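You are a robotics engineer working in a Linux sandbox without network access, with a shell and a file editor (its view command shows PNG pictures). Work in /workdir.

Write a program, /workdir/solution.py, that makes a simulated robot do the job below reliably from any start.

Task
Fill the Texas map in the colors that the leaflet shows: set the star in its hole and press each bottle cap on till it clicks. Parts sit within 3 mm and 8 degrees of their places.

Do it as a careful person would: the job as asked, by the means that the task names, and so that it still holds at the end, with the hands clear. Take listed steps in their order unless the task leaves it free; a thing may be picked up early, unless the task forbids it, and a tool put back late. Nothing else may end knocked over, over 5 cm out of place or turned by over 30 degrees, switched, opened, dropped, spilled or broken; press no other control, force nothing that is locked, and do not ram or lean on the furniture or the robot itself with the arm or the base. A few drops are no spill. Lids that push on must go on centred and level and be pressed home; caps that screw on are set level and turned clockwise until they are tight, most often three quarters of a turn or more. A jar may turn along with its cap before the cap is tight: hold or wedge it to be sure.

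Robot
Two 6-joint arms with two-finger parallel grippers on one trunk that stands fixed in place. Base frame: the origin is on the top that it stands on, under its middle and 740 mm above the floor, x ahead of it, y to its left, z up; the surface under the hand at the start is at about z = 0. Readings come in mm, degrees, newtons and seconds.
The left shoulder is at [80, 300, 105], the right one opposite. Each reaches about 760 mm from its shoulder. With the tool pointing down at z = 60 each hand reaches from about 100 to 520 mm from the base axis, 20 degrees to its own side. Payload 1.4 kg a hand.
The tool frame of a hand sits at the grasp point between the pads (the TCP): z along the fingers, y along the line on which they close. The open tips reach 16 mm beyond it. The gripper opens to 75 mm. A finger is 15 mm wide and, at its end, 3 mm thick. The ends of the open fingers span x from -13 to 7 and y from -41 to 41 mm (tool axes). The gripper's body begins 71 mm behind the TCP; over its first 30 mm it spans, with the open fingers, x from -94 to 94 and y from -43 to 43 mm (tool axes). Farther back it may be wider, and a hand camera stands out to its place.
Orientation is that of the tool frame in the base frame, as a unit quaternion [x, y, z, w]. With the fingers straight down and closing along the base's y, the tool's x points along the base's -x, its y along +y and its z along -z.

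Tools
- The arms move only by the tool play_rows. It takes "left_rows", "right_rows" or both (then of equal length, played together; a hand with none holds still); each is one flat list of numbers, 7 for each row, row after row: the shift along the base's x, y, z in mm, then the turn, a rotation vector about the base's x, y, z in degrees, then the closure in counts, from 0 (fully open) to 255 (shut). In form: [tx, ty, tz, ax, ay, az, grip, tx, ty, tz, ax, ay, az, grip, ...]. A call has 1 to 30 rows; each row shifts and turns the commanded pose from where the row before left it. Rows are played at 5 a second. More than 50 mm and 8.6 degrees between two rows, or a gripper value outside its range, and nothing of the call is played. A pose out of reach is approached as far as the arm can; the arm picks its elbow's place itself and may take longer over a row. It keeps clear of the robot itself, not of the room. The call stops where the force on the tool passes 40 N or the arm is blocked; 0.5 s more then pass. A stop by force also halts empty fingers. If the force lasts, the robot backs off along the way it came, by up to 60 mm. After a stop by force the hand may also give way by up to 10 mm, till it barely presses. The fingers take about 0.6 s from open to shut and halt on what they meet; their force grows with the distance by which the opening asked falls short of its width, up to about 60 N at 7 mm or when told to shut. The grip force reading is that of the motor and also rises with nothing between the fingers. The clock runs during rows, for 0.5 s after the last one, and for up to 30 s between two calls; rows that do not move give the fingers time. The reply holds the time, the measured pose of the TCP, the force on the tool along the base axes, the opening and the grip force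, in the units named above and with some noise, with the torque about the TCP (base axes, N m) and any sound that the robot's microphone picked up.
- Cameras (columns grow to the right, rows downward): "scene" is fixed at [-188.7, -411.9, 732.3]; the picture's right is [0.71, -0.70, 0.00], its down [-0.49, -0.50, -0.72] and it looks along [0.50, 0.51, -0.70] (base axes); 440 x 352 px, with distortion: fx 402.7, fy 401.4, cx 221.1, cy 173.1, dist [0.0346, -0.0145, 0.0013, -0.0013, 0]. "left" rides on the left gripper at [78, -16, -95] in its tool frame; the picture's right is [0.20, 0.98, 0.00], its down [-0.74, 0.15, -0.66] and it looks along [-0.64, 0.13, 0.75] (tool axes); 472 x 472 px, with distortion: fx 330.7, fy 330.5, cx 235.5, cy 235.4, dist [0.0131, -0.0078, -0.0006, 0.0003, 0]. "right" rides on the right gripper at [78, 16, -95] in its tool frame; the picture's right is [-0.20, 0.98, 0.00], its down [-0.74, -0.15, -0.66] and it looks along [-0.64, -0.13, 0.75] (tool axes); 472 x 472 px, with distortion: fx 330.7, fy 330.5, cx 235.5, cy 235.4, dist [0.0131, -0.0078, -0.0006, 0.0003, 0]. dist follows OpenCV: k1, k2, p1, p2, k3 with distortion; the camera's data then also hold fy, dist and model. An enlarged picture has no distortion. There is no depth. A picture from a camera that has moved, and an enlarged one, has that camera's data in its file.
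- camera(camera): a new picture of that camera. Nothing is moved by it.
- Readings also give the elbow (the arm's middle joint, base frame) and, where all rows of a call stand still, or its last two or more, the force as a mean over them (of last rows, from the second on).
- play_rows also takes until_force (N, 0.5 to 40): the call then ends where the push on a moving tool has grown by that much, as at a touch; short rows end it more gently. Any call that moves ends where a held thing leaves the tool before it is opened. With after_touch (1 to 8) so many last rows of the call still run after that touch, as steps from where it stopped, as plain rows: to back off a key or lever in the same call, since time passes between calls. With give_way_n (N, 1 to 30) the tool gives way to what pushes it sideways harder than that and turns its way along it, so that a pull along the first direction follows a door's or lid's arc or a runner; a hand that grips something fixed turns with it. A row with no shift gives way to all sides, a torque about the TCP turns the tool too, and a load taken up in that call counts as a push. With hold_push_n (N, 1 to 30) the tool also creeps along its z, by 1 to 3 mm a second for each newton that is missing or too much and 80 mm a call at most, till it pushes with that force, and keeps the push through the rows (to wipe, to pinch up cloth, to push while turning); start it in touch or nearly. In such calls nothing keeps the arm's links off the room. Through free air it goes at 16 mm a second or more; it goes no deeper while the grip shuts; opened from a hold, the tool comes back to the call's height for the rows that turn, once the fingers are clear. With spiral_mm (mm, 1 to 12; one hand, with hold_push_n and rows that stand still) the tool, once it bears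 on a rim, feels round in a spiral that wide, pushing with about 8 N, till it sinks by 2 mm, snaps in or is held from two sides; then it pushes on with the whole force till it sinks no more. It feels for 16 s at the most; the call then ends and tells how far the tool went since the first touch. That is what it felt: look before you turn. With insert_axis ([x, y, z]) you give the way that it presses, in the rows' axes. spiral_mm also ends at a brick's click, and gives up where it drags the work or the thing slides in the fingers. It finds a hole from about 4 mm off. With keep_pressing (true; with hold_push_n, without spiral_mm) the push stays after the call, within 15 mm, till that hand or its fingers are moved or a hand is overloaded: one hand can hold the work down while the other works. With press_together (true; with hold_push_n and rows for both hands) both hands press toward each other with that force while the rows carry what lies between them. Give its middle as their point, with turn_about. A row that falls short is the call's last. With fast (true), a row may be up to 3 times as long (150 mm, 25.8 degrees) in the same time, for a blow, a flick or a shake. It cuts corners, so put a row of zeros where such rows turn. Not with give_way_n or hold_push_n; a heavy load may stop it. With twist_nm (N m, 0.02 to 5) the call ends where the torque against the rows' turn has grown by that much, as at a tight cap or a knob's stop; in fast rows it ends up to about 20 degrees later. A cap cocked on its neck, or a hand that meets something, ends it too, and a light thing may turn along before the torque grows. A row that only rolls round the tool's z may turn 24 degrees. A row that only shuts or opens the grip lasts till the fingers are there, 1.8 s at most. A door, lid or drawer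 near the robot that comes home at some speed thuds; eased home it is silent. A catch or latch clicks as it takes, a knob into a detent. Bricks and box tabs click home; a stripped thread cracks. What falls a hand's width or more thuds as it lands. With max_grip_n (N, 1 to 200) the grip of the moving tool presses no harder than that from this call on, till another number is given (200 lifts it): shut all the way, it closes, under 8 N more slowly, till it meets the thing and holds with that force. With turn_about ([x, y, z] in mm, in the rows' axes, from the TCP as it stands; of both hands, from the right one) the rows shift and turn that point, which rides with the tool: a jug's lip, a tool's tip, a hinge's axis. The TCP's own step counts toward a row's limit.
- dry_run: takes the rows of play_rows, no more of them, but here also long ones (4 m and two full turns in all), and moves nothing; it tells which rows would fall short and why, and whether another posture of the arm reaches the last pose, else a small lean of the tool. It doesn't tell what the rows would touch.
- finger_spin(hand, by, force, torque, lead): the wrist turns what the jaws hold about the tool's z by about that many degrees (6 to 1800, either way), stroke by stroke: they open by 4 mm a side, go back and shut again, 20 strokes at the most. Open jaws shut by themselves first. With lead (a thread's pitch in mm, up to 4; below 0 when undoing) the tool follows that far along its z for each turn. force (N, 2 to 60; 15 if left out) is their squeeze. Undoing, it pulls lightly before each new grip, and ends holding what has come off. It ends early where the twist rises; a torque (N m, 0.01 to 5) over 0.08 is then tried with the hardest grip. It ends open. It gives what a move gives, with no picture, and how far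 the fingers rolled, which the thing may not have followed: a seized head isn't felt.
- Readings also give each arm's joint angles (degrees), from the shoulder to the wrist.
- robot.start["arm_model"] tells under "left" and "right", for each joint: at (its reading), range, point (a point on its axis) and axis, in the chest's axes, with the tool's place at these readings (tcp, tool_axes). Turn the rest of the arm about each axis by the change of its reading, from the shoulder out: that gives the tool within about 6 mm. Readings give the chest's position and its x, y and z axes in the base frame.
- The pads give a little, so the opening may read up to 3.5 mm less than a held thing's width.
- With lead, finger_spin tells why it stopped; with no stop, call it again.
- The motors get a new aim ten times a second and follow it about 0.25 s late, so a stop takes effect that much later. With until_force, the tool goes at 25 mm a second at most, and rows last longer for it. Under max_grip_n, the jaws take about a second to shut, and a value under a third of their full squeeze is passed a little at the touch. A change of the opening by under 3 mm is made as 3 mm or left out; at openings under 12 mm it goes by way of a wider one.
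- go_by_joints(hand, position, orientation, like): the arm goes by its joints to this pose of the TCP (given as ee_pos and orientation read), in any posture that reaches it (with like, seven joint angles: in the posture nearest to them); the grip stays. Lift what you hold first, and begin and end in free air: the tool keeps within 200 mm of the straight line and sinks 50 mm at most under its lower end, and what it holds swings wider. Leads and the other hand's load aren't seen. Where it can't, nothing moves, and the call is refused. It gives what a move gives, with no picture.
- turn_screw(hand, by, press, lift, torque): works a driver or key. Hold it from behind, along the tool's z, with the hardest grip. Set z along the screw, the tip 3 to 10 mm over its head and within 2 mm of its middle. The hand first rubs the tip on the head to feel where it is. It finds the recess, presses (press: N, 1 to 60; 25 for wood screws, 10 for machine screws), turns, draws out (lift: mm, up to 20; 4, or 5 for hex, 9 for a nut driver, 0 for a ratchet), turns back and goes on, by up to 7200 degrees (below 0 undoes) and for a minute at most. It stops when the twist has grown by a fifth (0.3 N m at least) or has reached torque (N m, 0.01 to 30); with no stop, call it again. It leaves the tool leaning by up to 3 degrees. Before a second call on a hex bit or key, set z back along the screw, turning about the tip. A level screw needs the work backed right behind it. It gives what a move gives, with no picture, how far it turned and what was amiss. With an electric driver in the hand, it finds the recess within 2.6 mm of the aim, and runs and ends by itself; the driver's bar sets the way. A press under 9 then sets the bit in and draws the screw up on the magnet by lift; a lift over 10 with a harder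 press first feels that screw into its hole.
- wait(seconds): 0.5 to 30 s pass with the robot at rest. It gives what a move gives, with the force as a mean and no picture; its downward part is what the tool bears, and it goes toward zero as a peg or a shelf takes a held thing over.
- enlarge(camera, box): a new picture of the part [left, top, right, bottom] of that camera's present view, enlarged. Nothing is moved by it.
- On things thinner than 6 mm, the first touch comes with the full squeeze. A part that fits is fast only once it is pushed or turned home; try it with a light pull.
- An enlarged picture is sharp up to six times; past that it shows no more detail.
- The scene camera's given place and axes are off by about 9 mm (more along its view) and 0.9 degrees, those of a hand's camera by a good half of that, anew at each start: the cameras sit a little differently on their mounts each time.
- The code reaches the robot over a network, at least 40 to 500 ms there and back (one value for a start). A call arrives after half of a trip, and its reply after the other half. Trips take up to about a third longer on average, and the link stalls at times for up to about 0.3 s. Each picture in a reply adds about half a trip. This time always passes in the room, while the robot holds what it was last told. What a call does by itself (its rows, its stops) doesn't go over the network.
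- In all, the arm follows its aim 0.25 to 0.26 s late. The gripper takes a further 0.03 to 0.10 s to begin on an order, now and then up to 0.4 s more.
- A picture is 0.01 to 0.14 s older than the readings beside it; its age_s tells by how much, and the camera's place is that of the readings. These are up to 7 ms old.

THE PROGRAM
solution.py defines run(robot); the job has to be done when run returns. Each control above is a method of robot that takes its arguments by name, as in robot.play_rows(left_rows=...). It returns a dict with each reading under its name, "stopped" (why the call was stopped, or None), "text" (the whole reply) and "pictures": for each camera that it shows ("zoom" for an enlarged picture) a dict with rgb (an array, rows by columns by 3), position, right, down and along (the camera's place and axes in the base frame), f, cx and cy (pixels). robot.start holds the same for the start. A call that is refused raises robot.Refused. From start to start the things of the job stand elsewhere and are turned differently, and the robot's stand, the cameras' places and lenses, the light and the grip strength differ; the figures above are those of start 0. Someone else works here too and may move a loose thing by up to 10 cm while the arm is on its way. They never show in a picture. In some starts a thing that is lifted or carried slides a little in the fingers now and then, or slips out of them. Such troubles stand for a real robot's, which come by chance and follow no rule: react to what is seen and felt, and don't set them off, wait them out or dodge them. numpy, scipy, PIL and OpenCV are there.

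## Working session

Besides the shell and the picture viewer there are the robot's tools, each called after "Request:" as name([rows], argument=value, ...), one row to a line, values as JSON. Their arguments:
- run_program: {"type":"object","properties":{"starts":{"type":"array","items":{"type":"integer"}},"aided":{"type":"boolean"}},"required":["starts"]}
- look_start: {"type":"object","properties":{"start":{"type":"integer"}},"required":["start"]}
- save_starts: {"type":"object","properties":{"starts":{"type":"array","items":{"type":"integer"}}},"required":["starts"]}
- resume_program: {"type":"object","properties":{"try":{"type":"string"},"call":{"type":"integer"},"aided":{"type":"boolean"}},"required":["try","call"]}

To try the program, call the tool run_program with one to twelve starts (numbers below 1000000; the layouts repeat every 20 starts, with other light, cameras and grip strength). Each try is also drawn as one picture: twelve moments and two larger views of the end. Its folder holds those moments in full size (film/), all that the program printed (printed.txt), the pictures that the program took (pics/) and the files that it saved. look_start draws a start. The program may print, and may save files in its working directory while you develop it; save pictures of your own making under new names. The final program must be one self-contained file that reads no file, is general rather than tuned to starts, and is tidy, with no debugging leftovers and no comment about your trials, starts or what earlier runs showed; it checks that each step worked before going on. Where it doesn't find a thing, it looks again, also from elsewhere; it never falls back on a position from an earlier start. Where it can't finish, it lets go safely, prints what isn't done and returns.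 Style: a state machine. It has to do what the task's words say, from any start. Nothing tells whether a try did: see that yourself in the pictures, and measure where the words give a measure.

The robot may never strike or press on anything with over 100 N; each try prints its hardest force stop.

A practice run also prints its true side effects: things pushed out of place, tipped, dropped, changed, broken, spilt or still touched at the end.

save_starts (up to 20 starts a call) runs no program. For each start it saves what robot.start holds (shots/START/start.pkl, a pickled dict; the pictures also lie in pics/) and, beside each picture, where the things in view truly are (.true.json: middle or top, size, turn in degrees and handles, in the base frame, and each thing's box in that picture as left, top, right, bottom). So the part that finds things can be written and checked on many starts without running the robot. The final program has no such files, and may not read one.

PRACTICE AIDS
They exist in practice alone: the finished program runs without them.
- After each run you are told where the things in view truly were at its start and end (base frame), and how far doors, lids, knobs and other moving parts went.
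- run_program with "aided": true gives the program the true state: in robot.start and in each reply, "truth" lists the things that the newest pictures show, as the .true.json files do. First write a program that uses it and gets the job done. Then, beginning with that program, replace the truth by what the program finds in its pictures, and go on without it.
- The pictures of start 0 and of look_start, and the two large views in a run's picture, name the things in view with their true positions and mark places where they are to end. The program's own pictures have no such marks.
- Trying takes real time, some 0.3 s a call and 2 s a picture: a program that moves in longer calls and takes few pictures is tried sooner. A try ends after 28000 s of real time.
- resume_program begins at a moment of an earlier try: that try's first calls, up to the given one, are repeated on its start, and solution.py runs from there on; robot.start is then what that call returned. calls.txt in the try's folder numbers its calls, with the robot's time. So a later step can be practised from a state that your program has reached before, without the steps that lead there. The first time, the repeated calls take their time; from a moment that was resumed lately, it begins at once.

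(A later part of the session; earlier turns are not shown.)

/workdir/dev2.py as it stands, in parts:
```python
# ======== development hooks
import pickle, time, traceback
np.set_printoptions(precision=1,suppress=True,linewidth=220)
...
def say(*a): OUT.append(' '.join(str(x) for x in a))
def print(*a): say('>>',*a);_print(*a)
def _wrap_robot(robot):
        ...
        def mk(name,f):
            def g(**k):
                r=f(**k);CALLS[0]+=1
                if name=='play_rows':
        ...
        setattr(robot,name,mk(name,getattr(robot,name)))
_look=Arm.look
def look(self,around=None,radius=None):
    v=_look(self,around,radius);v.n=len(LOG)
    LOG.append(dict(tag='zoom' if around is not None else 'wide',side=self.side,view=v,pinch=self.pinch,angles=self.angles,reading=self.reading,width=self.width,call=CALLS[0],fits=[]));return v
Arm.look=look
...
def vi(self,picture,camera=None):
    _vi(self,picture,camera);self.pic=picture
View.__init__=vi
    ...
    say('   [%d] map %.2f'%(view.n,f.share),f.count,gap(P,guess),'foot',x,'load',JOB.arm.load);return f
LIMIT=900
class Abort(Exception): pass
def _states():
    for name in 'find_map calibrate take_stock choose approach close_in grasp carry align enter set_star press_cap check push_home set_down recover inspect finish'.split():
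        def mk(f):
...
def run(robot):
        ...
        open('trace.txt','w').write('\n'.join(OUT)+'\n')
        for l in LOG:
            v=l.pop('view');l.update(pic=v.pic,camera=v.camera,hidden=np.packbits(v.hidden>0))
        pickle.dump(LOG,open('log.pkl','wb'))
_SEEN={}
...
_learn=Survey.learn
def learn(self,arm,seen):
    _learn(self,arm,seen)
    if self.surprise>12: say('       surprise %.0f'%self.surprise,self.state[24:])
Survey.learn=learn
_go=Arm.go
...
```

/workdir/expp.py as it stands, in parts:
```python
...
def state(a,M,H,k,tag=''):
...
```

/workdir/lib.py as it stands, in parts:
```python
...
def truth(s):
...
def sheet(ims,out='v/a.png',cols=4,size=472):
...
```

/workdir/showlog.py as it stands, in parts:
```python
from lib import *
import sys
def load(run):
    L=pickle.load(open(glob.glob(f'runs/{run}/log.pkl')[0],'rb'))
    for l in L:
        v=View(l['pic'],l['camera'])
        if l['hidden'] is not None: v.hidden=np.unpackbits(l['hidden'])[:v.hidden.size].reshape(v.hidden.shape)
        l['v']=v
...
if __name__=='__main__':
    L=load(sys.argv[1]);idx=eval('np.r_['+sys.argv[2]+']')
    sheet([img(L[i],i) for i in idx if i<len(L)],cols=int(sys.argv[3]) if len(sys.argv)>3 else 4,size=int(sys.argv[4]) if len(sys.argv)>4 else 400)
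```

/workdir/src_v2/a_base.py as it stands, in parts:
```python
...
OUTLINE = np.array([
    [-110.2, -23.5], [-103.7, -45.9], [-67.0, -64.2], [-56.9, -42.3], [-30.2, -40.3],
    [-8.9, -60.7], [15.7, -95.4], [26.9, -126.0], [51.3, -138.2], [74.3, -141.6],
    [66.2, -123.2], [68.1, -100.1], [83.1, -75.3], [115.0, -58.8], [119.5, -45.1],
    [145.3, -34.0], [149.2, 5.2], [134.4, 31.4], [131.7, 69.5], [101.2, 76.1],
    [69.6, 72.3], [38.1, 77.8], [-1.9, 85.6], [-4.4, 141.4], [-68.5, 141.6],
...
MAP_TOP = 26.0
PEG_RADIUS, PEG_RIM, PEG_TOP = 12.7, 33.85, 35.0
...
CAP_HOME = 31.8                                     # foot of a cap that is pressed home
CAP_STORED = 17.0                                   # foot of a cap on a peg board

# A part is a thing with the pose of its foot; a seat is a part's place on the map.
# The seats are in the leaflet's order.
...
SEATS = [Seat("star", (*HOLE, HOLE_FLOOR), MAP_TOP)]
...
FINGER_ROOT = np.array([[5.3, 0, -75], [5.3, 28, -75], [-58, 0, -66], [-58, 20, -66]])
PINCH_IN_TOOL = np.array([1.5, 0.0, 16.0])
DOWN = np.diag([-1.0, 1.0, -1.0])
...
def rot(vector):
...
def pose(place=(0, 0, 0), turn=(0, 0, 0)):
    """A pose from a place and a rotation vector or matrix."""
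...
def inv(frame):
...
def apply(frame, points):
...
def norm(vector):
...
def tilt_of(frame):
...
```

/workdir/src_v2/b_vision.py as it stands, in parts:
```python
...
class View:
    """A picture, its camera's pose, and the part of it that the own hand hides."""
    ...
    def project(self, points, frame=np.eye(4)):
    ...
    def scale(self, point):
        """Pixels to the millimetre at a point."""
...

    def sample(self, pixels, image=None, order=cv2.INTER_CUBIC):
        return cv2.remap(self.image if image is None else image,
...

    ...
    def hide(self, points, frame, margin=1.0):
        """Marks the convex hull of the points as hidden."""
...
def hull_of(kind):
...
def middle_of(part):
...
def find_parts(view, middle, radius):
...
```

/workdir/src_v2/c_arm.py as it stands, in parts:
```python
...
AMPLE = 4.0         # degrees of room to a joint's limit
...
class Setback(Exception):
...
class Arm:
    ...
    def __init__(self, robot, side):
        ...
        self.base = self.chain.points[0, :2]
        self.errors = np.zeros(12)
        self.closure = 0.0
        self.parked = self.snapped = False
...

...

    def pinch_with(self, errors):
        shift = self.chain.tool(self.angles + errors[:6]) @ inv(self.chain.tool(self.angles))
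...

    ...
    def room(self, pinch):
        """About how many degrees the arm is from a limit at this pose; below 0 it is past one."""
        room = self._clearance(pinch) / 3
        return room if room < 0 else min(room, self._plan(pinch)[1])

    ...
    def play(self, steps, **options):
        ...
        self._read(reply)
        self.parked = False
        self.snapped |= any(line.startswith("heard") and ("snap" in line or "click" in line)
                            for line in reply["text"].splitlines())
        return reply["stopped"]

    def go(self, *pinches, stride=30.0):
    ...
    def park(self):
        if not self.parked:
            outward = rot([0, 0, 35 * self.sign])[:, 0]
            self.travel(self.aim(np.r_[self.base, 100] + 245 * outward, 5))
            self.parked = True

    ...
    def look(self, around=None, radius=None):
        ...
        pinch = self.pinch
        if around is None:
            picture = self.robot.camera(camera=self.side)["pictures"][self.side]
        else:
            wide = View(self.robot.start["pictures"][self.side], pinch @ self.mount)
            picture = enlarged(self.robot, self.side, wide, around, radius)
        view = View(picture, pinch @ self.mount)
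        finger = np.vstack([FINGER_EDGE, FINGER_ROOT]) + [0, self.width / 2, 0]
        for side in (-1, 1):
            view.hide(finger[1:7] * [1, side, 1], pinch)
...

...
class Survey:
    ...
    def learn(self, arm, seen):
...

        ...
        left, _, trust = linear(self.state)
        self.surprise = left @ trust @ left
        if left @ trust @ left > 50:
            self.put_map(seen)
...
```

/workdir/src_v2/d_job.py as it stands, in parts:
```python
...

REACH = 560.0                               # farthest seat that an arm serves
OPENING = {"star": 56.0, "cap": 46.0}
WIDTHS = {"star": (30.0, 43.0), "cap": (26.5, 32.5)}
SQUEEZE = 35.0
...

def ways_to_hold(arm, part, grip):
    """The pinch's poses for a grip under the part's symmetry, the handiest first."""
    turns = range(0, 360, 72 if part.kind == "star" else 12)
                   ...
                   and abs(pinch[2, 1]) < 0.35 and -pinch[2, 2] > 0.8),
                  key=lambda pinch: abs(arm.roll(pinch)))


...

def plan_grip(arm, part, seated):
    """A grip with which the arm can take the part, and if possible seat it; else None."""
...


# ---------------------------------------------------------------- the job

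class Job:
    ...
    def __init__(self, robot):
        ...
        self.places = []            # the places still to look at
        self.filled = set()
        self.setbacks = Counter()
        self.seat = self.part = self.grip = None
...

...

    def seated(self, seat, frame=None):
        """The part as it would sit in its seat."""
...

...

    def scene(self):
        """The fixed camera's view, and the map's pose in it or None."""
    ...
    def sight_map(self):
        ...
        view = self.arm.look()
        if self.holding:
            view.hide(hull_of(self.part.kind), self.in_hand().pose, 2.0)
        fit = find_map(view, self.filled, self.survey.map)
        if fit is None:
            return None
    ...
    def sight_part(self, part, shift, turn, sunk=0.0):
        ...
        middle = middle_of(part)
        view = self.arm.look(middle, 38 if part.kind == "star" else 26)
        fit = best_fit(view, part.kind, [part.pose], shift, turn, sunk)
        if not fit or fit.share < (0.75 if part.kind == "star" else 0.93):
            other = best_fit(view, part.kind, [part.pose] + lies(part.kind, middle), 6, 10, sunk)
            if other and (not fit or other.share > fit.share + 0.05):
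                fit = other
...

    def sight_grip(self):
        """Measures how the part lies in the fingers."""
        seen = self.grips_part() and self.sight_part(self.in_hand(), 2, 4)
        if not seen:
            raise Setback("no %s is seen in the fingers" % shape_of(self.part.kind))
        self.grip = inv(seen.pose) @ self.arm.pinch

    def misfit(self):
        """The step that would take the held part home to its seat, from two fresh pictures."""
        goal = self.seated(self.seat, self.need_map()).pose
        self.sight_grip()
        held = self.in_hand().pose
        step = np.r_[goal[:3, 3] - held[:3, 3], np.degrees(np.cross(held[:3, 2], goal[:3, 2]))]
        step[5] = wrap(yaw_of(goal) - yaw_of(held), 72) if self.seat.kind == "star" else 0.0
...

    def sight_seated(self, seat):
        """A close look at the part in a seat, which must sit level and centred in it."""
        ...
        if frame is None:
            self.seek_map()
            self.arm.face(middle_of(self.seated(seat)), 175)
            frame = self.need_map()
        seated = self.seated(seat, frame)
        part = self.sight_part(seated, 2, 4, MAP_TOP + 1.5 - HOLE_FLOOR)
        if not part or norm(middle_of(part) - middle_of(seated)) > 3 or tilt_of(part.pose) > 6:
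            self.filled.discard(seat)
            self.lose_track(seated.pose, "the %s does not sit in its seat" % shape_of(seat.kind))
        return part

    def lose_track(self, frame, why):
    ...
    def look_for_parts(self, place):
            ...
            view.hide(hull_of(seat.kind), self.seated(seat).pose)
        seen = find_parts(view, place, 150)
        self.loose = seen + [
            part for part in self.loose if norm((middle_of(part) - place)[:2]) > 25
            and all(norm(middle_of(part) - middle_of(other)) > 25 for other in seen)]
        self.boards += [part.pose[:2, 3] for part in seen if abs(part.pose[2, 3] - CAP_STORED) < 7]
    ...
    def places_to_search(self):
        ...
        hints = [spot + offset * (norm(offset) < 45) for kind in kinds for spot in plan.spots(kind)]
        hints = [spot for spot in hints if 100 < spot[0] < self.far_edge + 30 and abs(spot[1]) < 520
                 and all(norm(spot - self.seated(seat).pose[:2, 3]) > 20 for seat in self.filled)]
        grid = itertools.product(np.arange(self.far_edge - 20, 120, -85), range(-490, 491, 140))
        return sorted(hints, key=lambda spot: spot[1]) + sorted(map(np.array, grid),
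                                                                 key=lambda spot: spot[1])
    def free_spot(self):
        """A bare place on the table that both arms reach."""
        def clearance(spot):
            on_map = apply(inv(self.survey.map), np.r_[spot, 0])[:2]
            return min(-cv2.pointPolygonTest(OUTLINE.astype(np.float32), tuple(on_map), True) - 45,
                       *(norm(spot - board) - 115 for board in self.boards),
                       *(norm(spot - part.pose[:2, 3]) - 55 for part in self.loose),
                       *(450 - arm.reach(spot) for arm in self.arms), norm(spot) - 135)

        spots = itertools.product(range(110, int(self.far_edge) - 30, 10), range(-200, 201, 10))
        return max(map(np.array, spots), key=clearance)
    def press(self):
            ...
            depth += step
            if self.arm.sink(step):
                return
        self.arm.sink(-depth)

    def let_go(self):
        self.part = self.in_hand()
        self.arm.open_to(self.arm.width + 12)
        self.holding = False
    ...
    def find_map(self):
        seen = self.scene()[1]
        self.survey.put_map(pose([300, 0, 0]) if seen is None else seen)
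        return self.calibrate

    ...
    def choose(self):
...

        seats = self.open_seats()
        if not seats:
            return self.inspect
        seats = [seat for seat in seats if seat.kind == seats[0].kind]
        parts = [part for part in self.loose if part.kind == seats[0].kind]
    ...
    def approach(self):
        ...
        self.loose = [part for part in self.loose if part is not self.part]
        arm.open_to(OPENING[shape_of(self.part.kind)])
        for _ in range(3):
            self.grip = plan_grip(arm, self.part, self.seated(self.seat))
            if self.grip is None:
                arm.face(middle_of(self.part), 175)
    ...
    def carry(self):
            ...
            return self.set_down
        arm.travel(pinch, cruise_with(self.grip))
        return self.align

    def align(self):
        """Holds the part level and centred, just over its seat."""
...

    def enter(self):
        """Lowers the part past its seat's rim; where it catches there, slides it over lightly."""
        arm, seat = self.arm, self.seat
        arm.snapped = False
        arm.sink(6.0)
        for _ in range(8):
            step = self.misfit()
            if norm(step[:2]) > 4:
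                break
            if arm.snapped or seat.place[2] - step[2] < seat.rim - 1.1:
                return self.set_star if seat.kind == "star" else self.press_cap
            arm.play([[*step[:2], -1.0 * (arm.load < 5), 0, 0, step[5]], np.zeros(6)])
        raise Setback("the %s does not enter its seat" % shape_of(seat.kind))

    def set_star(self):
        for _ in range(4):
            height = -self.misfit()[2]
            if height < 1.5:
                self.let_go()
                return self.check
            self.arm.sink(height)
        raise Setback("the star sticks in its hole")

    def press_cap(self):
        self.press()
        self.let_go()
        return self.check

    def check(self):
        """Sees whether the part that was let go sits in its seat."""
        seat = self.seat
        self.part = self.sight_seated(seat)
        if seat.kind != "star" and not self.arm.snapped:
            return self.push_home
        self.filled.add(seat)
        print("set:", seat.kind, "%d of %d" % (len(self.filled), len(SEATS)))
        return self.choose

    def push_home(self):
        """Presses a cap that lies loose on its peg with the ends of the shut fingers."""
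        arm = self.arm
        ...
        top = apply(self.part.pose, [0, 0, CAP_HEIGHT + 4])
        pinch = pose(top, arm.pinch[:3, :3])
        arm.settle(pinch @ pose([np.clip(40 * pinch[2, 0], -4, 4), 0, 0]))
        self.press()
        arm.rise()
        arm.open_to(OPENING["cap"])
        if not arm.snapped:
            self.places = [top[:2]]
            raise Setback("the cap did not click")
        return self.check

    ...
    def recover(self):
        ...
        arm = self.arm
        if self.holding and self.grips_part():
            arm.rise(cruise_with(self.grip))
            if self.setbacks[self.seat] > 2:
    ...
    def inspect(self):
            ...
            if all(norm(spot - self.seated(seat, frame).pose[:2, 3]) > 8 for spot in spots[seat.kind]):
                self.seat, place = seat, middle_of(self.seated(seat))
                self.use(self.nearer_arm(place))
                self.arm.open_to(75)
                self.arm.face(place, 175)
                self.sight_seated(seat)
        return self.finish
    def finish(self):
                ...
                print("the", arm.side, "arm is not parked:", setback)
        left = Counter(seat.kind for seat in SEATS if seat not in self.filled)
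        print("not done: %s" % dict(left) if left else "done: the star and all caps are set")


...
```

```bash
cd /workdir && cat > t_wall.py <<'EOF'
from lib import *
ims=[]
for s in (0,1,4,7,11,16):
    st=pickle.load(open(f'shots/{s}/start.pkl','rb'));v=View(st['pictures']['scene'])
    im=cv2.resize(np.clip((v.image.clip(0,255)/255)**.6*255,0,255).astype('u1'),None,fx=2,fy=2,interpolation=cv2.INTER_CUBIC)
    for y,c in ((-450,(0,255,0)),(-500,(255,255,0)),(-550,(255,0,0)),(-600,(0,0,255))):
        for u in v.project(np.array([[x,y,0.] for x in range(100,800,25)])): cv2.circle(im,tuple(np.rint(u*2).astype(int)),2,c,-1)
    ims.append(im[200:,440:])
sheet(ims,cols=3,size=440)
EOF
python3 t_wall.py; grep -n -B3 -A3 "blocked\|N.*stop\|stopped" runs/020_start4/trace.txt | cut -c1-220 | head -50
```

```text
5-   [2] map 0.94 401 [11.   5.7  5.4  3.2 -0.2 -1.7] foot  load -1.1
6-   [3] map 0.96 303 [-1.8 -0.6 -0.4 -0.2  0.4  0.3] foot  load 1.1
7-take_stock #13 t=25 cpu=2 r None [ 264.1 -441.9   98.1] lean 5 roll -1 load 0.2 w 74.9
8:     #15 the right forearm leant on something, up to 20 N stopped in row 5 (right hand): the arm was blocked (forearm on something outside); the commanded pose is now the measured one
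9:>> setback in take_stock: stopped in row 5 (right hand): the arm was blocked (forearm on something outside); the commanded pose is now the measured one
10-recover #15 t=28 cpu=2 r None [ 287.1 -484.5   90.7] lean -0 roll 1 load 0.5 w 74.9
11-take_stock #15 t=28 cpu=2 r None [ 287.1 -484.5   90.7] lean -0 roll 1 load 0.5 w 74.9
12:     #16 the right forearm leant on something, up to 22 N stopped in row 2 (right hand): the arm was blocked; the commanded pose is now the measured one
13:>> setback in take_stock: stopped in row 2 (right hand): the arm was blocked; the commanded pose is now the measured one
14-recover #16 t=29 cpu=2 r None [ 284.9 -481.6   93.9] lean -2 roll 1 load 1.5 w 74.9
15-take_stock #16 t=29 cpu=2 r None [ 284.9 -481.6   93.9] lean -2 roll 1 load 1.5 w 74.9
16-   [4] wide blue 10 1.00 93 [ 268.  -263.9   15.4] tilt 3.6 hand [ 7.4 52.5 69.1] -3.9 w 74.9
```

View /workdir/v/a.png

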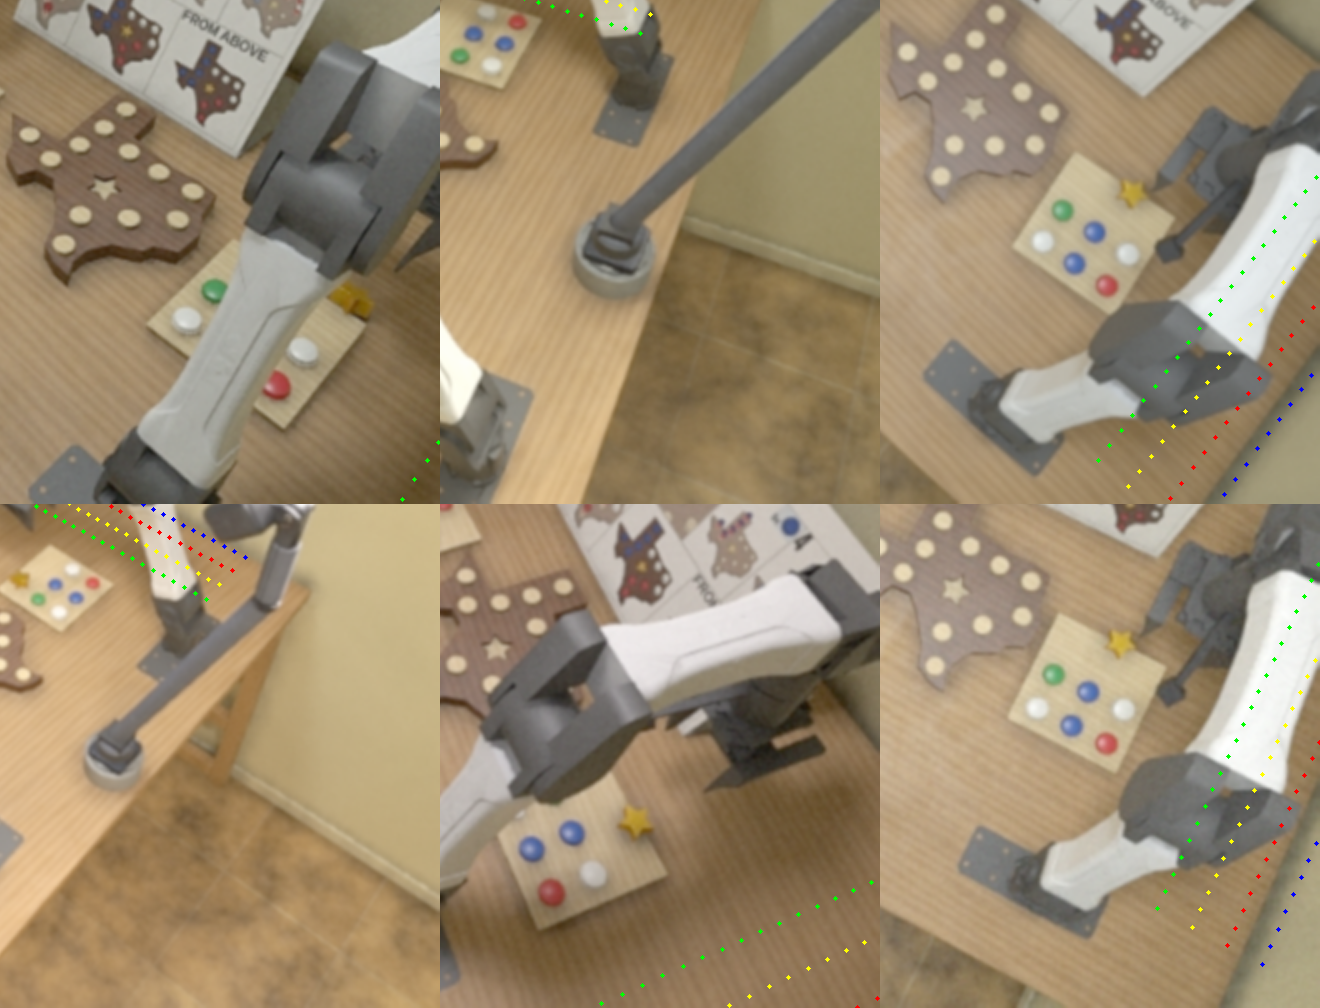

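```bash
cd /workdir && python3 - <<'EOF'
from lib import *
for s in (0,3,7,12):
    for t in truth(s):
        if 'board' in t['name'] or 'leaflet' in t['name']: print(s,t['name'],t['centre'],t.get('size'),t['yaw'])
import collections
for s in range(20):
    T=truth(s);print(s,[(t['name'][:1],int(t['centre'][0]),int(t['centre'][1])) for t in T if 'star' in t['name'] or 'green' in t['name'] or 'peg board' in t['name'] or 'texas' in t['name']])
st=pickle.load(open('shots/0/start.pkl','rb'));print(st['arm_model']['left']['range'])
EOF
```

```text
0 texas map board [359.0, 4.0, 17.0] [299.0, 283.0, 34.0] -87.0
0 left peg board [322.0, 283.0, 10.0] [164.0, 164.0, 20.0] -90.0
0 right peg board [322.0, -253.0, 10.0] [164.0, 164.0, 20.0] -90.0
3 texas map board [250.0, -20.0, 17.0] [299.0, 283.0, 34.0] -90.0
7 texas map board [344.0, 7.0, 17.0] [299.0, 283.0, 34.0] -93.0
7 left peg board [322.0, 283.0, 10.0] [164.0, 164.0, 20.0] -90.0
7 right peg board [324.0, -256.0, 10.0] [164.0, 164.0, 20.0] -92.0
12 texas map board [362.0, 23.0, 17.0] [299.0, 283.0, 34.0] -92.0
12 left peg board [322.0, 283.0, 10.0] [164.0, 164.0, 20.0] -90.0
0 [('t', 359, 4), ('l', 419, -307), ('g', 374, 335), ('l', 322, 283), ('r', 322, -253), ('g', 322, -201)]
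1 [('t', 345, -42), ('l', 412, -251), ('g', 381, 291), ('g', 322, -251), ('r', 322, -303), ('l', 328, 240)]
2 [('t', 362, 3), ('l', 376, -253), ('g', 374, 335), ('l', 322, 283)]
3 [('t', 250, -20), ('l', 313, -234), ('g', 274, 285), ('g', 222, -251)]
4 [('t', 364, 2), ('l', 402, -264), ('g', 379, 334), ('l', 324, 285)]
5 [('t', 352, 1), ('l', 399, -327), ('g', 363, 341), ('l', 316, 284)]
6 [('t', 305, -13), ('l', 340, -354), ('g', 324, 285), ('g', 272, -251)]
7 [('t', 344, 7), ('l', 382, -219), ('g', 374, 335), ('l', 322, 283), ('r', 324, -256)]
8 [('t', 305, -23), ('l', 338, -379), ('g', 324, 285), ('g', 272, -251)]
9 [('t', 345, 13), ('l', 383, -196), ('g', 382, 321), ('l', 323, 278)]
10 [('t', 371, 18), ('l', 392, -183), ('g', 379, 326), ('l', 323, 279)]
11 [('t', 300, -19), ('l', 343, -320), ('g', 324, 285), ('r', 272, -303), ('l', 272, 233)]
12 [('t', 362, 23), ('l', 388, -288), ('g', 374, 335), ('l', 322, 283)]
13 [('t', 287, 17), ('l', 417, -299), ('g', 374, 335), ('l', 322, 283)]
14 [('t', 346, -18), ('l', 399, -286), ('g', 365, 292), ('g', 322, -251)]
15 [('t', 359, 22), ('l', 387, -303), ('g', 370, 344), ('l', 319, 290)]
16 [('t', 372, -5), ('l', 401, -259), ('g', 368, 335), ('l', 315, 285)]
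17 [('t', 293, 114), ('l', 363, -130), ('g', 319, 446), ('l', 270, 391), ('r', 272, -153)]
18 [('t', 315, -23), ('l', 365, -328), ('g', 324, 285), ('g', 272, -251)]
19 [('t', 263, -37), ('l', 371, -340), ('g', 332, 287), ('g', 272, -251)]
[[-148.0, 173.0], [-88.0, 118.0], [0.0, 0.0], [2.0, 175.0], [-88.0, 88.0], [2.0, 178.0], [-118.0, 118.0]]
```

```bash
cd /workdir && cat > t_wall.py <<'EOF'
from lib import *
ims=[]
for s in range(20):
    st=pickle.load(open(f'shots/{s}/start.pkl','rb'));v=View(st['pictures']['scene'])
    im=np.clip((v.image.clip(0,255)/255)**.6*255,0,255).astype('u1').copy()
    for y,c in ((-500,(255,255,0)),(-600,(0,0,255)),(500,(255,255,0)),(600,(0,0,255))):
        for u in v.project(np.array([[x,y,0.] for x in range(0,800,40)])): cv2.circle(im,tuple(np.rint(u).astype(int)),1,c,-1)
    cv2.putText(im,str(s),(4,16),0,.6,(255,0,0),2)
    ims.append(im)
sheet(ims,cols=4,size=440)
EOF
python3 t_wall.py
```

```text
(no output)
```

View /workdir/v/a.png

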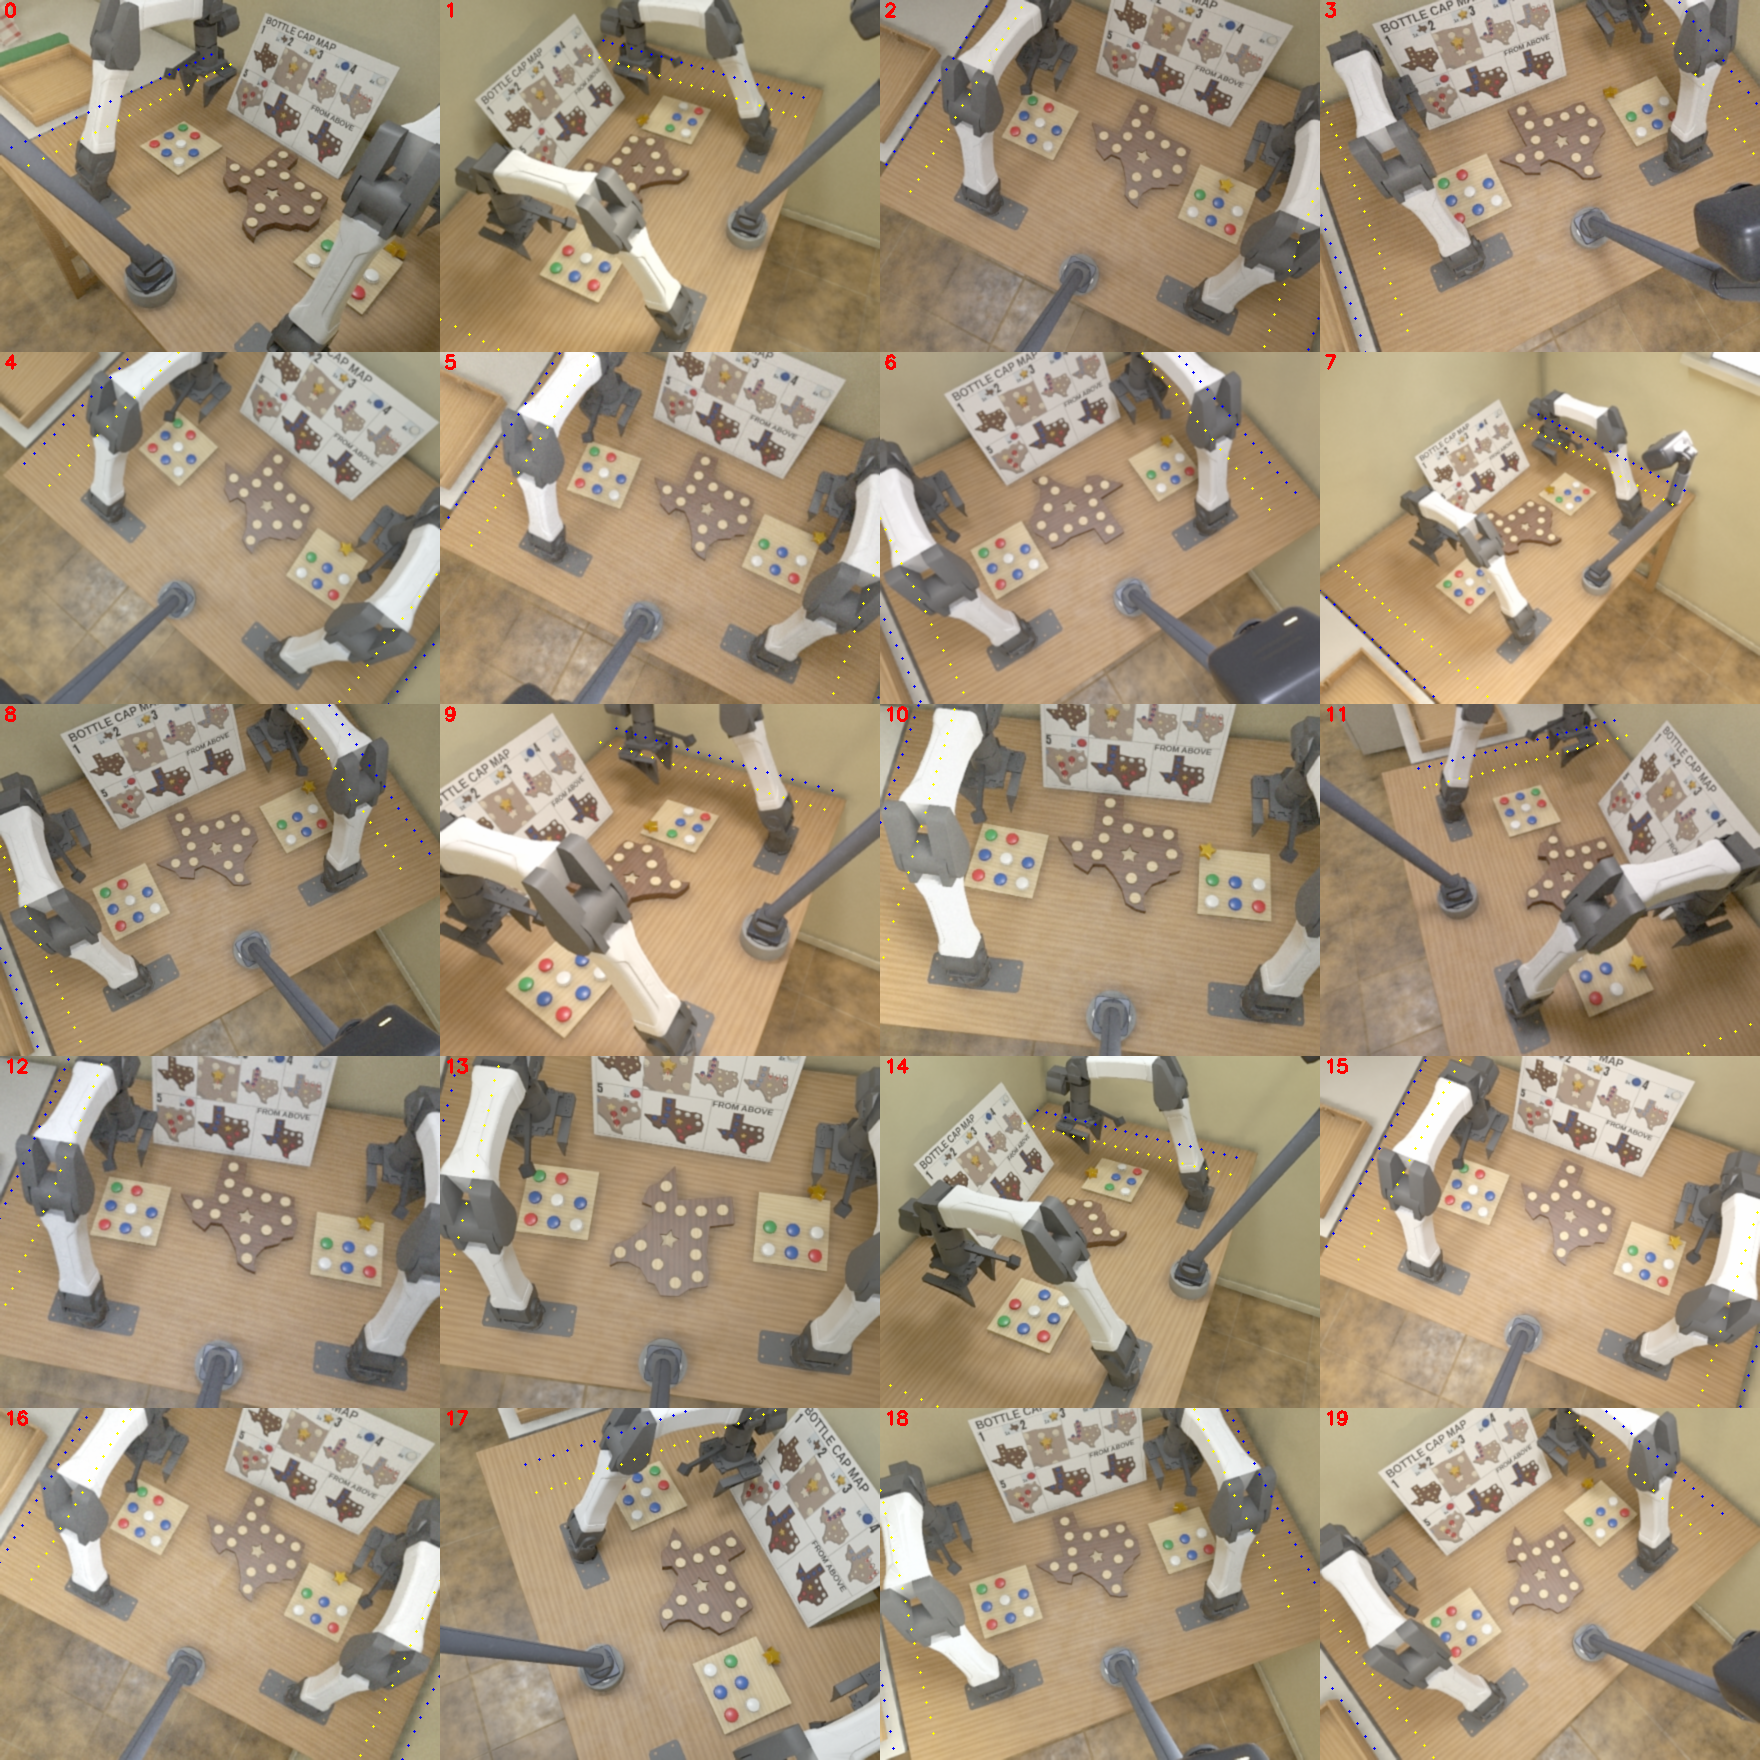

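```bash
cd /workdir && python3 - <<'EOF'
import re
def sub(path,old,new,count=1):
    s=open(path).read()
    assert s.count(old)>=1,(path,old)
    if count==1: assert s.count(old)==1,(path,old,s.count(old))
    open(path,'w').write(s.replace(old,new))
A,B,C,D=('src/a_base.py','src/b_vision.py','src/c_arm.py','src/d_job.py')

# ---- arm: sideways limit, sounds in every reply
sub(C,'''        self.errors = np.zeros(12)
        self.closure''','''        self.verge = abs(self.base[1]) + 25     # how far out to its own side the hand may go
        self.errors = np.zeros(12)
        self.closure''')
sub(C,'''        room = self._clearance(pinch) / 3
''','''        outermost = (self.sign * apply(pinch, [[0, 0, -60], [0, 0, -220]])[:, 1]).max()
        room = min(self._clearance(pinch), self.verge - outermost) / 3
''')
sub(C,'''        self.parked = False
        self.snapped |= any(line.startswith("heard") and ("snap" in line or "click" in line)
                            for line in reply["text"].splitlines())
        return reply["stopped"]
''','''        self._listen(reply)
        self.parked = False
        return reply["stopped"]
''')
sub(C,'''    def pinch_with(self, errors):''','''    def _listen(self, reply):
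        self.snapped |= any(line.startswith("heard") and ("snap" in line or "click" in line)
                            for line in reply["text"].splitlines())

    def pinch_with(self, errors):''')
sub(C,'''            outward = rot([0, 0, 35 * self.sign])[:, 0]
            self.travel(self.aim(np.r_[self.base, 100] + 245 * outward, 5))
''','''            ways = (rot([0, 0, heading * self.sign])[:, 0] for heading in range(35, -1, -5))
            self.travel(self.roomiest(self.aim(np.r_[self.base, 100] + 245 * outward, 8)
                                      for outward in ways)[0])
''')
sub(C,'''        if around is None:
            picture = self.robot.camera(camera=self.side)["pictures"][self.side]
        else:
            wide = View(self.robot.start["pictures"][self.side], pinch @ self.mount)
            picture = enlarged(self.robot, self.side, wide, around, radius)
        view = View(picture, pinch @ self.mount)
''','''        if around is None:
            reply = self.robot.camera(camera=self.side)
        else:
            wide = View(self.robot.start["pictures"][self.side], pinch @ self.mount)
            reply = self.robot.enlarge(camera=self.side, box=wide.box(around, radius))
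        self._listen(reply)
        view = View(reply["pictures"][self.side if around is None else "zoom"], pinch @ self.mount)
''')
s=open(C).read()
s=re.sub(r'def enlarged\(robot.*?\n\n\n','',s,flags=re.S,count=1)
open(C,'w').write(s)
sub(B,'''    def sample(self, pixels''','''    def box(self, point, radius):
        """The square of pixels round a point that is worth enlarging."""
        half = np.clip(radius * self.scale(point), self.size[0] / 12, self.size[1] / 2 - 1)
        middle = np.clip(self.project(point), half, self.size - half - 1)
        return [int(value) for value in (*(middle - half), *(middle + half))]

    def sample(self, pixels''')
sub(C,'''        self.surprise = left @ trust @ left
''','')
sub(A,'''CAP_STORED = 17.0                                   # foot of a cap on a peg board
''','''CAP_STORED = 17.0                                   # foot of a cap on a peg board
BOARD_TOP, BOARD_PEG_TOP = 12.0, 20.0
''')

# ---- job
sub(D,'''REACH = 560.0                               # farthest seat that an arm serves
''','''REACH = 560.0                               # farthest seat that an arm serves
SPAN = 435.0                                # the hands stay within this to either side of the map
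''')
sub(D,'''def ways_to_hold(arm, part, grip):
    """The pinch's poses for a grip under the part's symmetry, the handiest first."""''','''def ways_to_hold(arm, part, grip, roll=0.0):
    """The pinch's poses for a grip under the part's symmetry, the nearest to a roll first."""''')
sub(D,'''key=lambda pinch: abs(arm.roll(pinch)))''','''key=lambda pinch: abs(arm.roll(pinch) - roll))''')
s=open(D).read()
i=s.index('def plan_grip');j=s.index('# ---------------------------------------------------------------- the job')
s=s[:i]+'''class Clutter:
    """What stands in the way of the fingers: the map, and round things with their tops."""

    def __init__(self, frame, things):
        self.frame = frame
        self.things = np.array(things, float)   # rows of x, y, radius and top

    def clearance(self, points):
        """How far the points stay from all of it."""
        outline = OUTLINE.astype(np.float32)
        from_map = [max(-cv2.pointPolygonTest(outline, (x, y), True), z - MAP_TOP)
                    for x, y, z in apply(inv(self.frame), points)]
        beside = norm(points[:, None, :2] - self.things[:, :2]) - self.things[:, 2]
        return min(*from_map, np.maximum(beside, points[:, 2:] - self.things[:, 3]).min())

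    def clearest(self, pinches, opening):
        """Those poses at which the open fingers stay clear, or else come nearest to it."""
        fingers = np.vstack([(FINGER_HULL + [0, opening / 2, 0]) * [1, side, 1] for side in (-1, 1)])
        gaps = [self.clearance(apply(pinch, fingers)) for pinch in pinches]
        return [pinch for pinch, gap_ in zip(pinches, gaps) if gap_ >= min(3.0, max(gaps) - 1.0)]


def plan_grip(arm, part, seated, clutter, roll):
    """A grip with which the arm can take the part, and if possible seat it; else None."""
    best, most = None, (-1, 0)
    for grip in grips_for(part.kind):
        ways = clutter.clearest(ways_to_hold(arm, part, grip, roll), OPENING[shape_of(part.kind)])
        pinch, room = arm.roomiest(ways, cruise_with(grip))
        if room > 0.5:
            there = arm.roomiest(ways_to_hold(arm, seated, grip), cruise_with(grip))[1]
            rooms = np.clip(min(room, there), 0, AMPLE), min(room, AMPLE)
            if rooms > most:
                best, most = inv(part.pose) @ pinch, rooms
            if rooms[0] == AMPLE:
                break
    return best


'''+s[j:]
open(D,'w').write(s)
sub(A,'''PINCH_IN_TOOL =''','''FINGER_HULL = np.array([[5.5, 3, 0], [-5.5, 3, 0], [-14.5, 2, -10], [5.3, 5, -10],
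                        [-24, 2, -22], [5.3, 7, -22]])
PINCH_IN_TOOL =''')
sub(D,'''        self.filled = set()
''','''        self.filled = set()         # the seats in which a part was seen to sit
        self.clicked = set()        # the seats on which a cap was heard to click
''')
sub(D,'''    def scene(self):''','''    def clutter(self):
        things = [(*place, radius, top) for place in self.boards
                  for radius, top in ((PEG_RADIUS, BOARD_PEG_TOP), (40.0, BOARD_TOP))]
        things += [(*self.seated(seat).pose[:2, 3], PEG_RADIUS, seat.rim) for seat in SEATS]
        for part in self.loose + [self.seated(seat) for seat in self.filled]:
            hull = apply(part.pose, hull_of(part.kind))
            things.append((*hull[:, :2].mean(0), norm(hull_of(part.kind)[0]), hull[:, 2].max()))
        return Clutter(self.survey.map, things)

    def seat_under(self, part):
        """The seat in which a part that was seen from afar sits, or None."""
        for seat in SEATS:
            off = middle_of(part) - middle_of(self.seated(seat))
            if seat.kind == part.kind and (norm(off) < 7 and tilt_of(part.pose) < 8
                                           or norm(off[:2]) < 14 and seat in self.clicked):
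                return seat
        return None

    def scene(self):''')
sub(D,'''        view = self.arm.look(middle, 38 if part.kind == "star" else 26)
''','''        view = self.arm.look(middle, 38 if part.kind == "star" else 26)
        for twin in [self.seated(seat) for seat in self.filled if seat.kind == part.kind]:
            if norm(middle_of(twin) - middle) > 20:
                view.hide(hull_of(twin.kind), twin.pose)
''')
sub(D,'''    def sight_grip(self):
        """Measures how the part lies in the fingers."""
        seen = self.grips_part() and self.sight_part(self.in_hand(), 2, 4)
        if not seen:
            raise Setback("no %s is seen in the fingers" % shape_of(self.part.kind))
        self.grip = inv(seen.pose) @ self.arm.pinch

''','')
sub(D,'''        goal = self.seated(self.seat, self.need_map()).pose
        self.sight_grip()
        held = self.in_hand().pose
        step =''','''        frame = self.need_map()
        sunk = MAP_TOP - (inv(frame) @ self.in_hand().pose)[2, 3]
        seen = self.grips_part() and self.sight_part(self.in_hand(), 2, 4, (sunk + 1.5) * (sunk > 1))
        if not seen:
            raise Setback("no %s is seen in the fingers" % shape_of(self.part.kind))
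        goal, held = self.seated(self.seat, frame).pose, seen.pose
        self.grip = inv(held) @ self.arm.pinch
        step =''')
sub(D,'''        if not part or norm(middle_of(part) - middle_of(seated)) > 3 or tilt_of(part.pose) > 6:
            self.filled.discard(seat)
            self.lose_track(seated.pose, "the %s does not sit in its seat" % shape_of(seat.kind))
        return part
''','''        if not part:
            self.filled.discard(seat)
            self.lose_track(seated.pose, "no %s is seen in its seat" % shape_of(seat.kind))
        askew = norm(middle_of(part) - middle_of(seated)) > 3 or tilt_of(part.pose) > 6
        if askew and seat not in self.clicked:
            self.filled.discard(seat)
            self.loose.append(part)
            raise Setback("the %s sits askew" % shape_of(seat.kind))
        return part
''')
sub(D,'''        seen = find_parts(view, place, 150)
''','''        seen = find_parts(view, place, 150)
        self.filled |= set(map(self.seat_under, seen)) - {None}
        seen = [part for part in seen if not self.seat_under(part)]
''')
sub(D,'''        hints = [spot for spot in hints if 100 < spot[0] < self.far_edge + 30 and abs(spot[1]) < 520
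                 and all(norm(spot - self.seated(seat).pose[:2, 3]) > 20 for seat in self.filled)]
        grid = itertools.product(np.arange(self.far_edge - 20, 120, -85), range(-490, 491, 140))
''','''        right, left = -self.arms[1].verge, self.arms[0].verge
        hints = [spot for spot in hints if 100 < spot[0] < self.far_edge + 30 and right < spot[1] < left
                 and all(norm(spot - self.seated(seat).pose[:2, 3]) > 20 for seat in self.filled)]
        grid = itertools.product(np.arange(self.far_edge - 20, 120, -85),
                                 np.linspace(right + 20, left - 20, 7))
''')
s=open(D).read()
i=s.index('        def clearance(spot):');j=s.index('        spots = itertools.product(range(110')
s=s[:i]+'''        def clearance(spot):
            return min(clutter.clearance(np.r_[spot, -99.0][None]) - 45, norm(spot) - 135,
                       *(norm(spot - board) - 115 for board in self.boards),
                       *(450 - arm.reach(spot) for arm in self.arms))

        clutter = self.clutter()
'''+s[j:]
i=s.index('    def enter(self):');j=s.index('    def push_home(self):')
s=s[:i]+'''    def enter(self):
        """Lowers the part past its seat's rim; where it catches there, lifts it and aims anew."""
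        arm, seat = self.arm, self.seat
        depth, past = (7.0, 1.8) if seat.kind == "star" else (6.0, 1.1)
        arm.snapped = False
        self.clicked.discard(seat)
        arm.sink(depth)
        for _ in range(12):
            step = self.misfit()
            if arm.snapped or seat.place[2] - step[2] < seat.rim - past:
                return self.set_star if seat.kind == "star" else self.press_cap
            if norm(step[:2]) > 5:
                break
            extra = 1.5 * (arm.load < 4)
            arm.play([[0, 0, depth, 0, 0, 0], 0.6 * step * [1, 1, 0, 0, 0, 1]])
            arm.sink(depth + extra)
        raise Setback("the %s does not enter its seat" % shape_of(seat.kind))

    def set_star(self):
        for _ in range(4):
            height = -self.misfit()[2]
            if height < 1.5:
                self.let_go()
                return self.check
            if self.arm.load < PUSH:
                self.arm.sink(height)
        raise Setback("the star sticks in its hole")

    def press_cap(self):
        self.press()
        self.let_go()
        return self.check

    def revisit(self):
        """Brings a seat into view whose cap has not been heard to click."""
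        self.face_seat(self.seat)
        return self.check

    def check(self):
        """Sees whether the part that was let go sits in its seat."""
        seat = self.seat
        self.filled.add(seat)
        self.part = self.sight_seated(seat)
        if seat in self.unpressed():
            return self.push_home
        print("set:", seat.kind, "%d of %d" % (len(self.filled), len(SEATS)))
        return self.choose

'''+s[j:]
open(D,'w').write(s)
sub(D,'''            if self.arm.sink(step):
                return
        self.arm.sink(-depth)
''','''            if self.arm.sink(step):
                depth = 0.0
                break
        self.arm.sink(-depth)
        if self.arm.snapped:
            self.clicked.add(self.seat)
''')
sub(D,'''        arm.settle(pinch @ pose([np.clip(40 * pinch[2, 0], -4, 4), 0, 0]))
        self.press()
        arm.rise()
        arm.open_to(OPENING["cap"])
        if not arm.snapped:
            self.places = [top[:2]]
            raise Setback("the cap did not click")
''','''        pinch = arm.roomiest(arm.aim(top, lean, roll) for lean in range(0, 31, 5)
                             for roll in (0, 30, -30))[0]
        lowest = -np.sign(pinch[2, 0]) * min(40 * abs(pinch[2, 0]), 4)
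        arm.travel(pinch)
        arm.settle(pinch @ pose([-lowest, 0, 0]))
        arm.snapped = False
        self.press()
        arm.rise()
        arm.open_to(OPENING["cap"])
        if not arm.snapped:
            raise Setback("the cap did not click")
''')
sub(D,'''        pinch = pose(top, arm.pinch[:3, :3])
''','')
sub(D,'''    def seated(self, seat, frame=None):''','''    def unpressed(self):
        return [seat for seat in SEATS[1:] if seat in self.filled - self.clicked]

    def seated(self, seat, frame=None):''')
sub(D,'''    def sight_seated(self, seat):''','''    def face_seat(self, seat):
        place = middle_of(self.seated(seat))
        self.use(self.nearer_arm(place))
        self.arm.open_to(75)
        self.arm.face(place, 175)

    def sight_seated(self, seat):''')
sub(D,'''            self.arm.face(middle_of(self.seated(seat)), 175)
            frame''','''            self.face_seat(seat)
            frame''')
sub(D,'''                self.seat, place = seat, middle_of(self.seated(seat))
                self.use(self.nearer_arm(place))
                self.arm.open_to(75)
                self.arm.face(place, 175)
''','''                self.seat = seat
                self.face_seat(seat)
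''')
sub(D,'''        seats = self.open_seats()
        if not seats:
            return self.inspect
''','''        for self.seat in self.unpressed():
            if self.setbacks[self.seat] < TRIES:
                return self.revisit
        seats = self.open_seats()
        if not seats:
            return self.inspect
''')
sub(D,'''            self.grip = plan_grip(arm, self.part, self.seated(self.seat))
''','''            self.grip = plan_grip(arm, self.part, self.seated(self.seat), self.clutter(), roll)
''')
sub(D,'''        arm.open_to(OPENING[shape_of(self.part.kind)])
        for _ in range(3):''','''        arm.open_to(OPENING[shape_of(self.part.kind)])
        roll = (0, 0, 55, -55)[self.setbacks[self.seat] % 4]
        for _ in range(3):''')
sub(D,'''        self.survey.put_map(pose([300, 0, 0]) if seen is None else seen)
''','''        self.survey.put_map(pose([300, 0, 0]) if seen is None else seen)
''')
sub(D,'''            self.seek_map()
            middle = self.survey.map[:3, 3]
''','''            self.seek_map()
            middle = self.survey.map[:3, 3]
            arm.verge = max(arm.verge, arm.sign * middle[1] + SPAN)
''')
sub(D,'''        arm.travel(pinch, cruise_with(self.grip))
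        arm.settle(pinch, 1.0)
        arm.play([[0, 0, -1.0, 0, 0, 0]] * (5 if room >= 0 else 20), until_force=5)
''','''        arm.travel(pinch, cruise_with(self.grip))
        drop = arm.pinch[2, 3] - pinch[2, 3] + (4 if room >= 0 else 18)
        arm.play([[0, 0, -drop / 15, 0, 0, 0]] * 15, until_force=8)
''')
sub(D,'''        if self.holding and self.grips_part():
            arm.rise''','''        if self.holding:
            arm.shut(SQUEEZE)
        if self.holding and self.grips_part():
            arm.rise''')
sub(D,'''        left = Counter(seat.kind for seat in SEATS if seat not in self.filled)
        print("not done: %s" % dict(left) if left else "done: the star and all caps are set")
''','''        missing = [seat.kind for seat in SEATS if seat not in self.filled]
        unsure = [seat.kind for seat in self.unpressed()]
        if missing or unsure:
            print("not done: not set:", missing, "and not heard to click:", unsure)
        else:
            print("done: the star and all caps are set")
''')

# ---- dev hooks
E='dev2.py'
sub(E,'''    LOG.append(dict(tag='zoom' if around is not None else 'wide',side=self.side,view=v,''','''    LOG.append(dict(tag='zoom' if around is not None else 'wide',side=self.side,k=NPIC[0]-1,pic=v.pic,camera=v.camera,view=v,''')
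sub(E,'''    v=_look(self,around,radius);v.n=len(LOG)
''','''    v=_look(self,around,radius);v.n=len(LOG);_flush()
''')
sub(E,'''_look=Arm.look
''','''NPIC=[0]
def _flush():
    if LOG and 'view' in LOG[-1]: LOG[-1]['hidden']=zlib.compress(np.packbits(LOG[-1].pop('view').hidden>0).tobytes())
_look=Arm.look
''')
sub(E,"self.pic=picture","self.pic={k:v for k,v in picture.items() if k!='rgb'}")
sub(E,"import pickle, time, traceback","import pickle, time, traceback, zlib")
sub(E,"r=f(**k);CALLS[0]+=1","r=f(**k);CALLS[0]+=1;NPIC[0]+=name!='play_rows' and k['camera']!='scene'")
sub(E,'''        for l in LOG:
            v=l.pop('view');l.update(pic=v.pic,camera=v.camera,hidden=np.packbits(v.hidden>0))
''','''        _flush()
''')
sub(E,'''    _learn(self,arm,seen)
    if self.surprise>12: say('       surprise %.0f'%self.surprise,self.state[24:])
''','''    o=self.state[24:].copy();_learn(self,arm,seen)
    if np.abs(o-self.state[24:]).max()>3: say('       map jump',o,self.state[24:])
''')
sub(E,"press_cap check","press_cap revisit check")
sub(E,"LIMIT=900","LIMIT=1400")
s=open('showlog.py').read()
s=s.replace('''    for l in L:
        v=View''','''    F=sorted((f for f in glob.glob(f'runs/{run}/pics/*.png') if 'scene' not in f and '/000_' not in f),key=lambda f:int(f.split('/')[-1].split('_')[0]))
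    for i,l in enumerate(L):
        if idx is not None and i not in idx: continue
        l['pic']['rgb']=cv2.imread(F[l['k']])[...,::-1]
        v=View''').replace("np.unpackbits(l['hidden'])","np.unpackbits(np.frombuffer(zlib.decompress(l['hidden']),'u1'))").replace('import sys','import sys,zlib').replace('def load(run)','def load(run,idx=None)').replace("L=load(sys.argv[1]);idx=eval('np.r_['+sys.argv[2]+']')","idx=eval('np.r_['+sys.argv[2]+']');L=load(sys.argv[1],idx)")
open('showlog.py','w').write(s)
EOF
./build.sh dev2.py && python3 -m pyflakes solution.py 2>/dev/null | head; rm -f runs/0[01]*/log.pkl runs/020*/log.pkl; du -sh runs
```

```text
1.1G	runs
```

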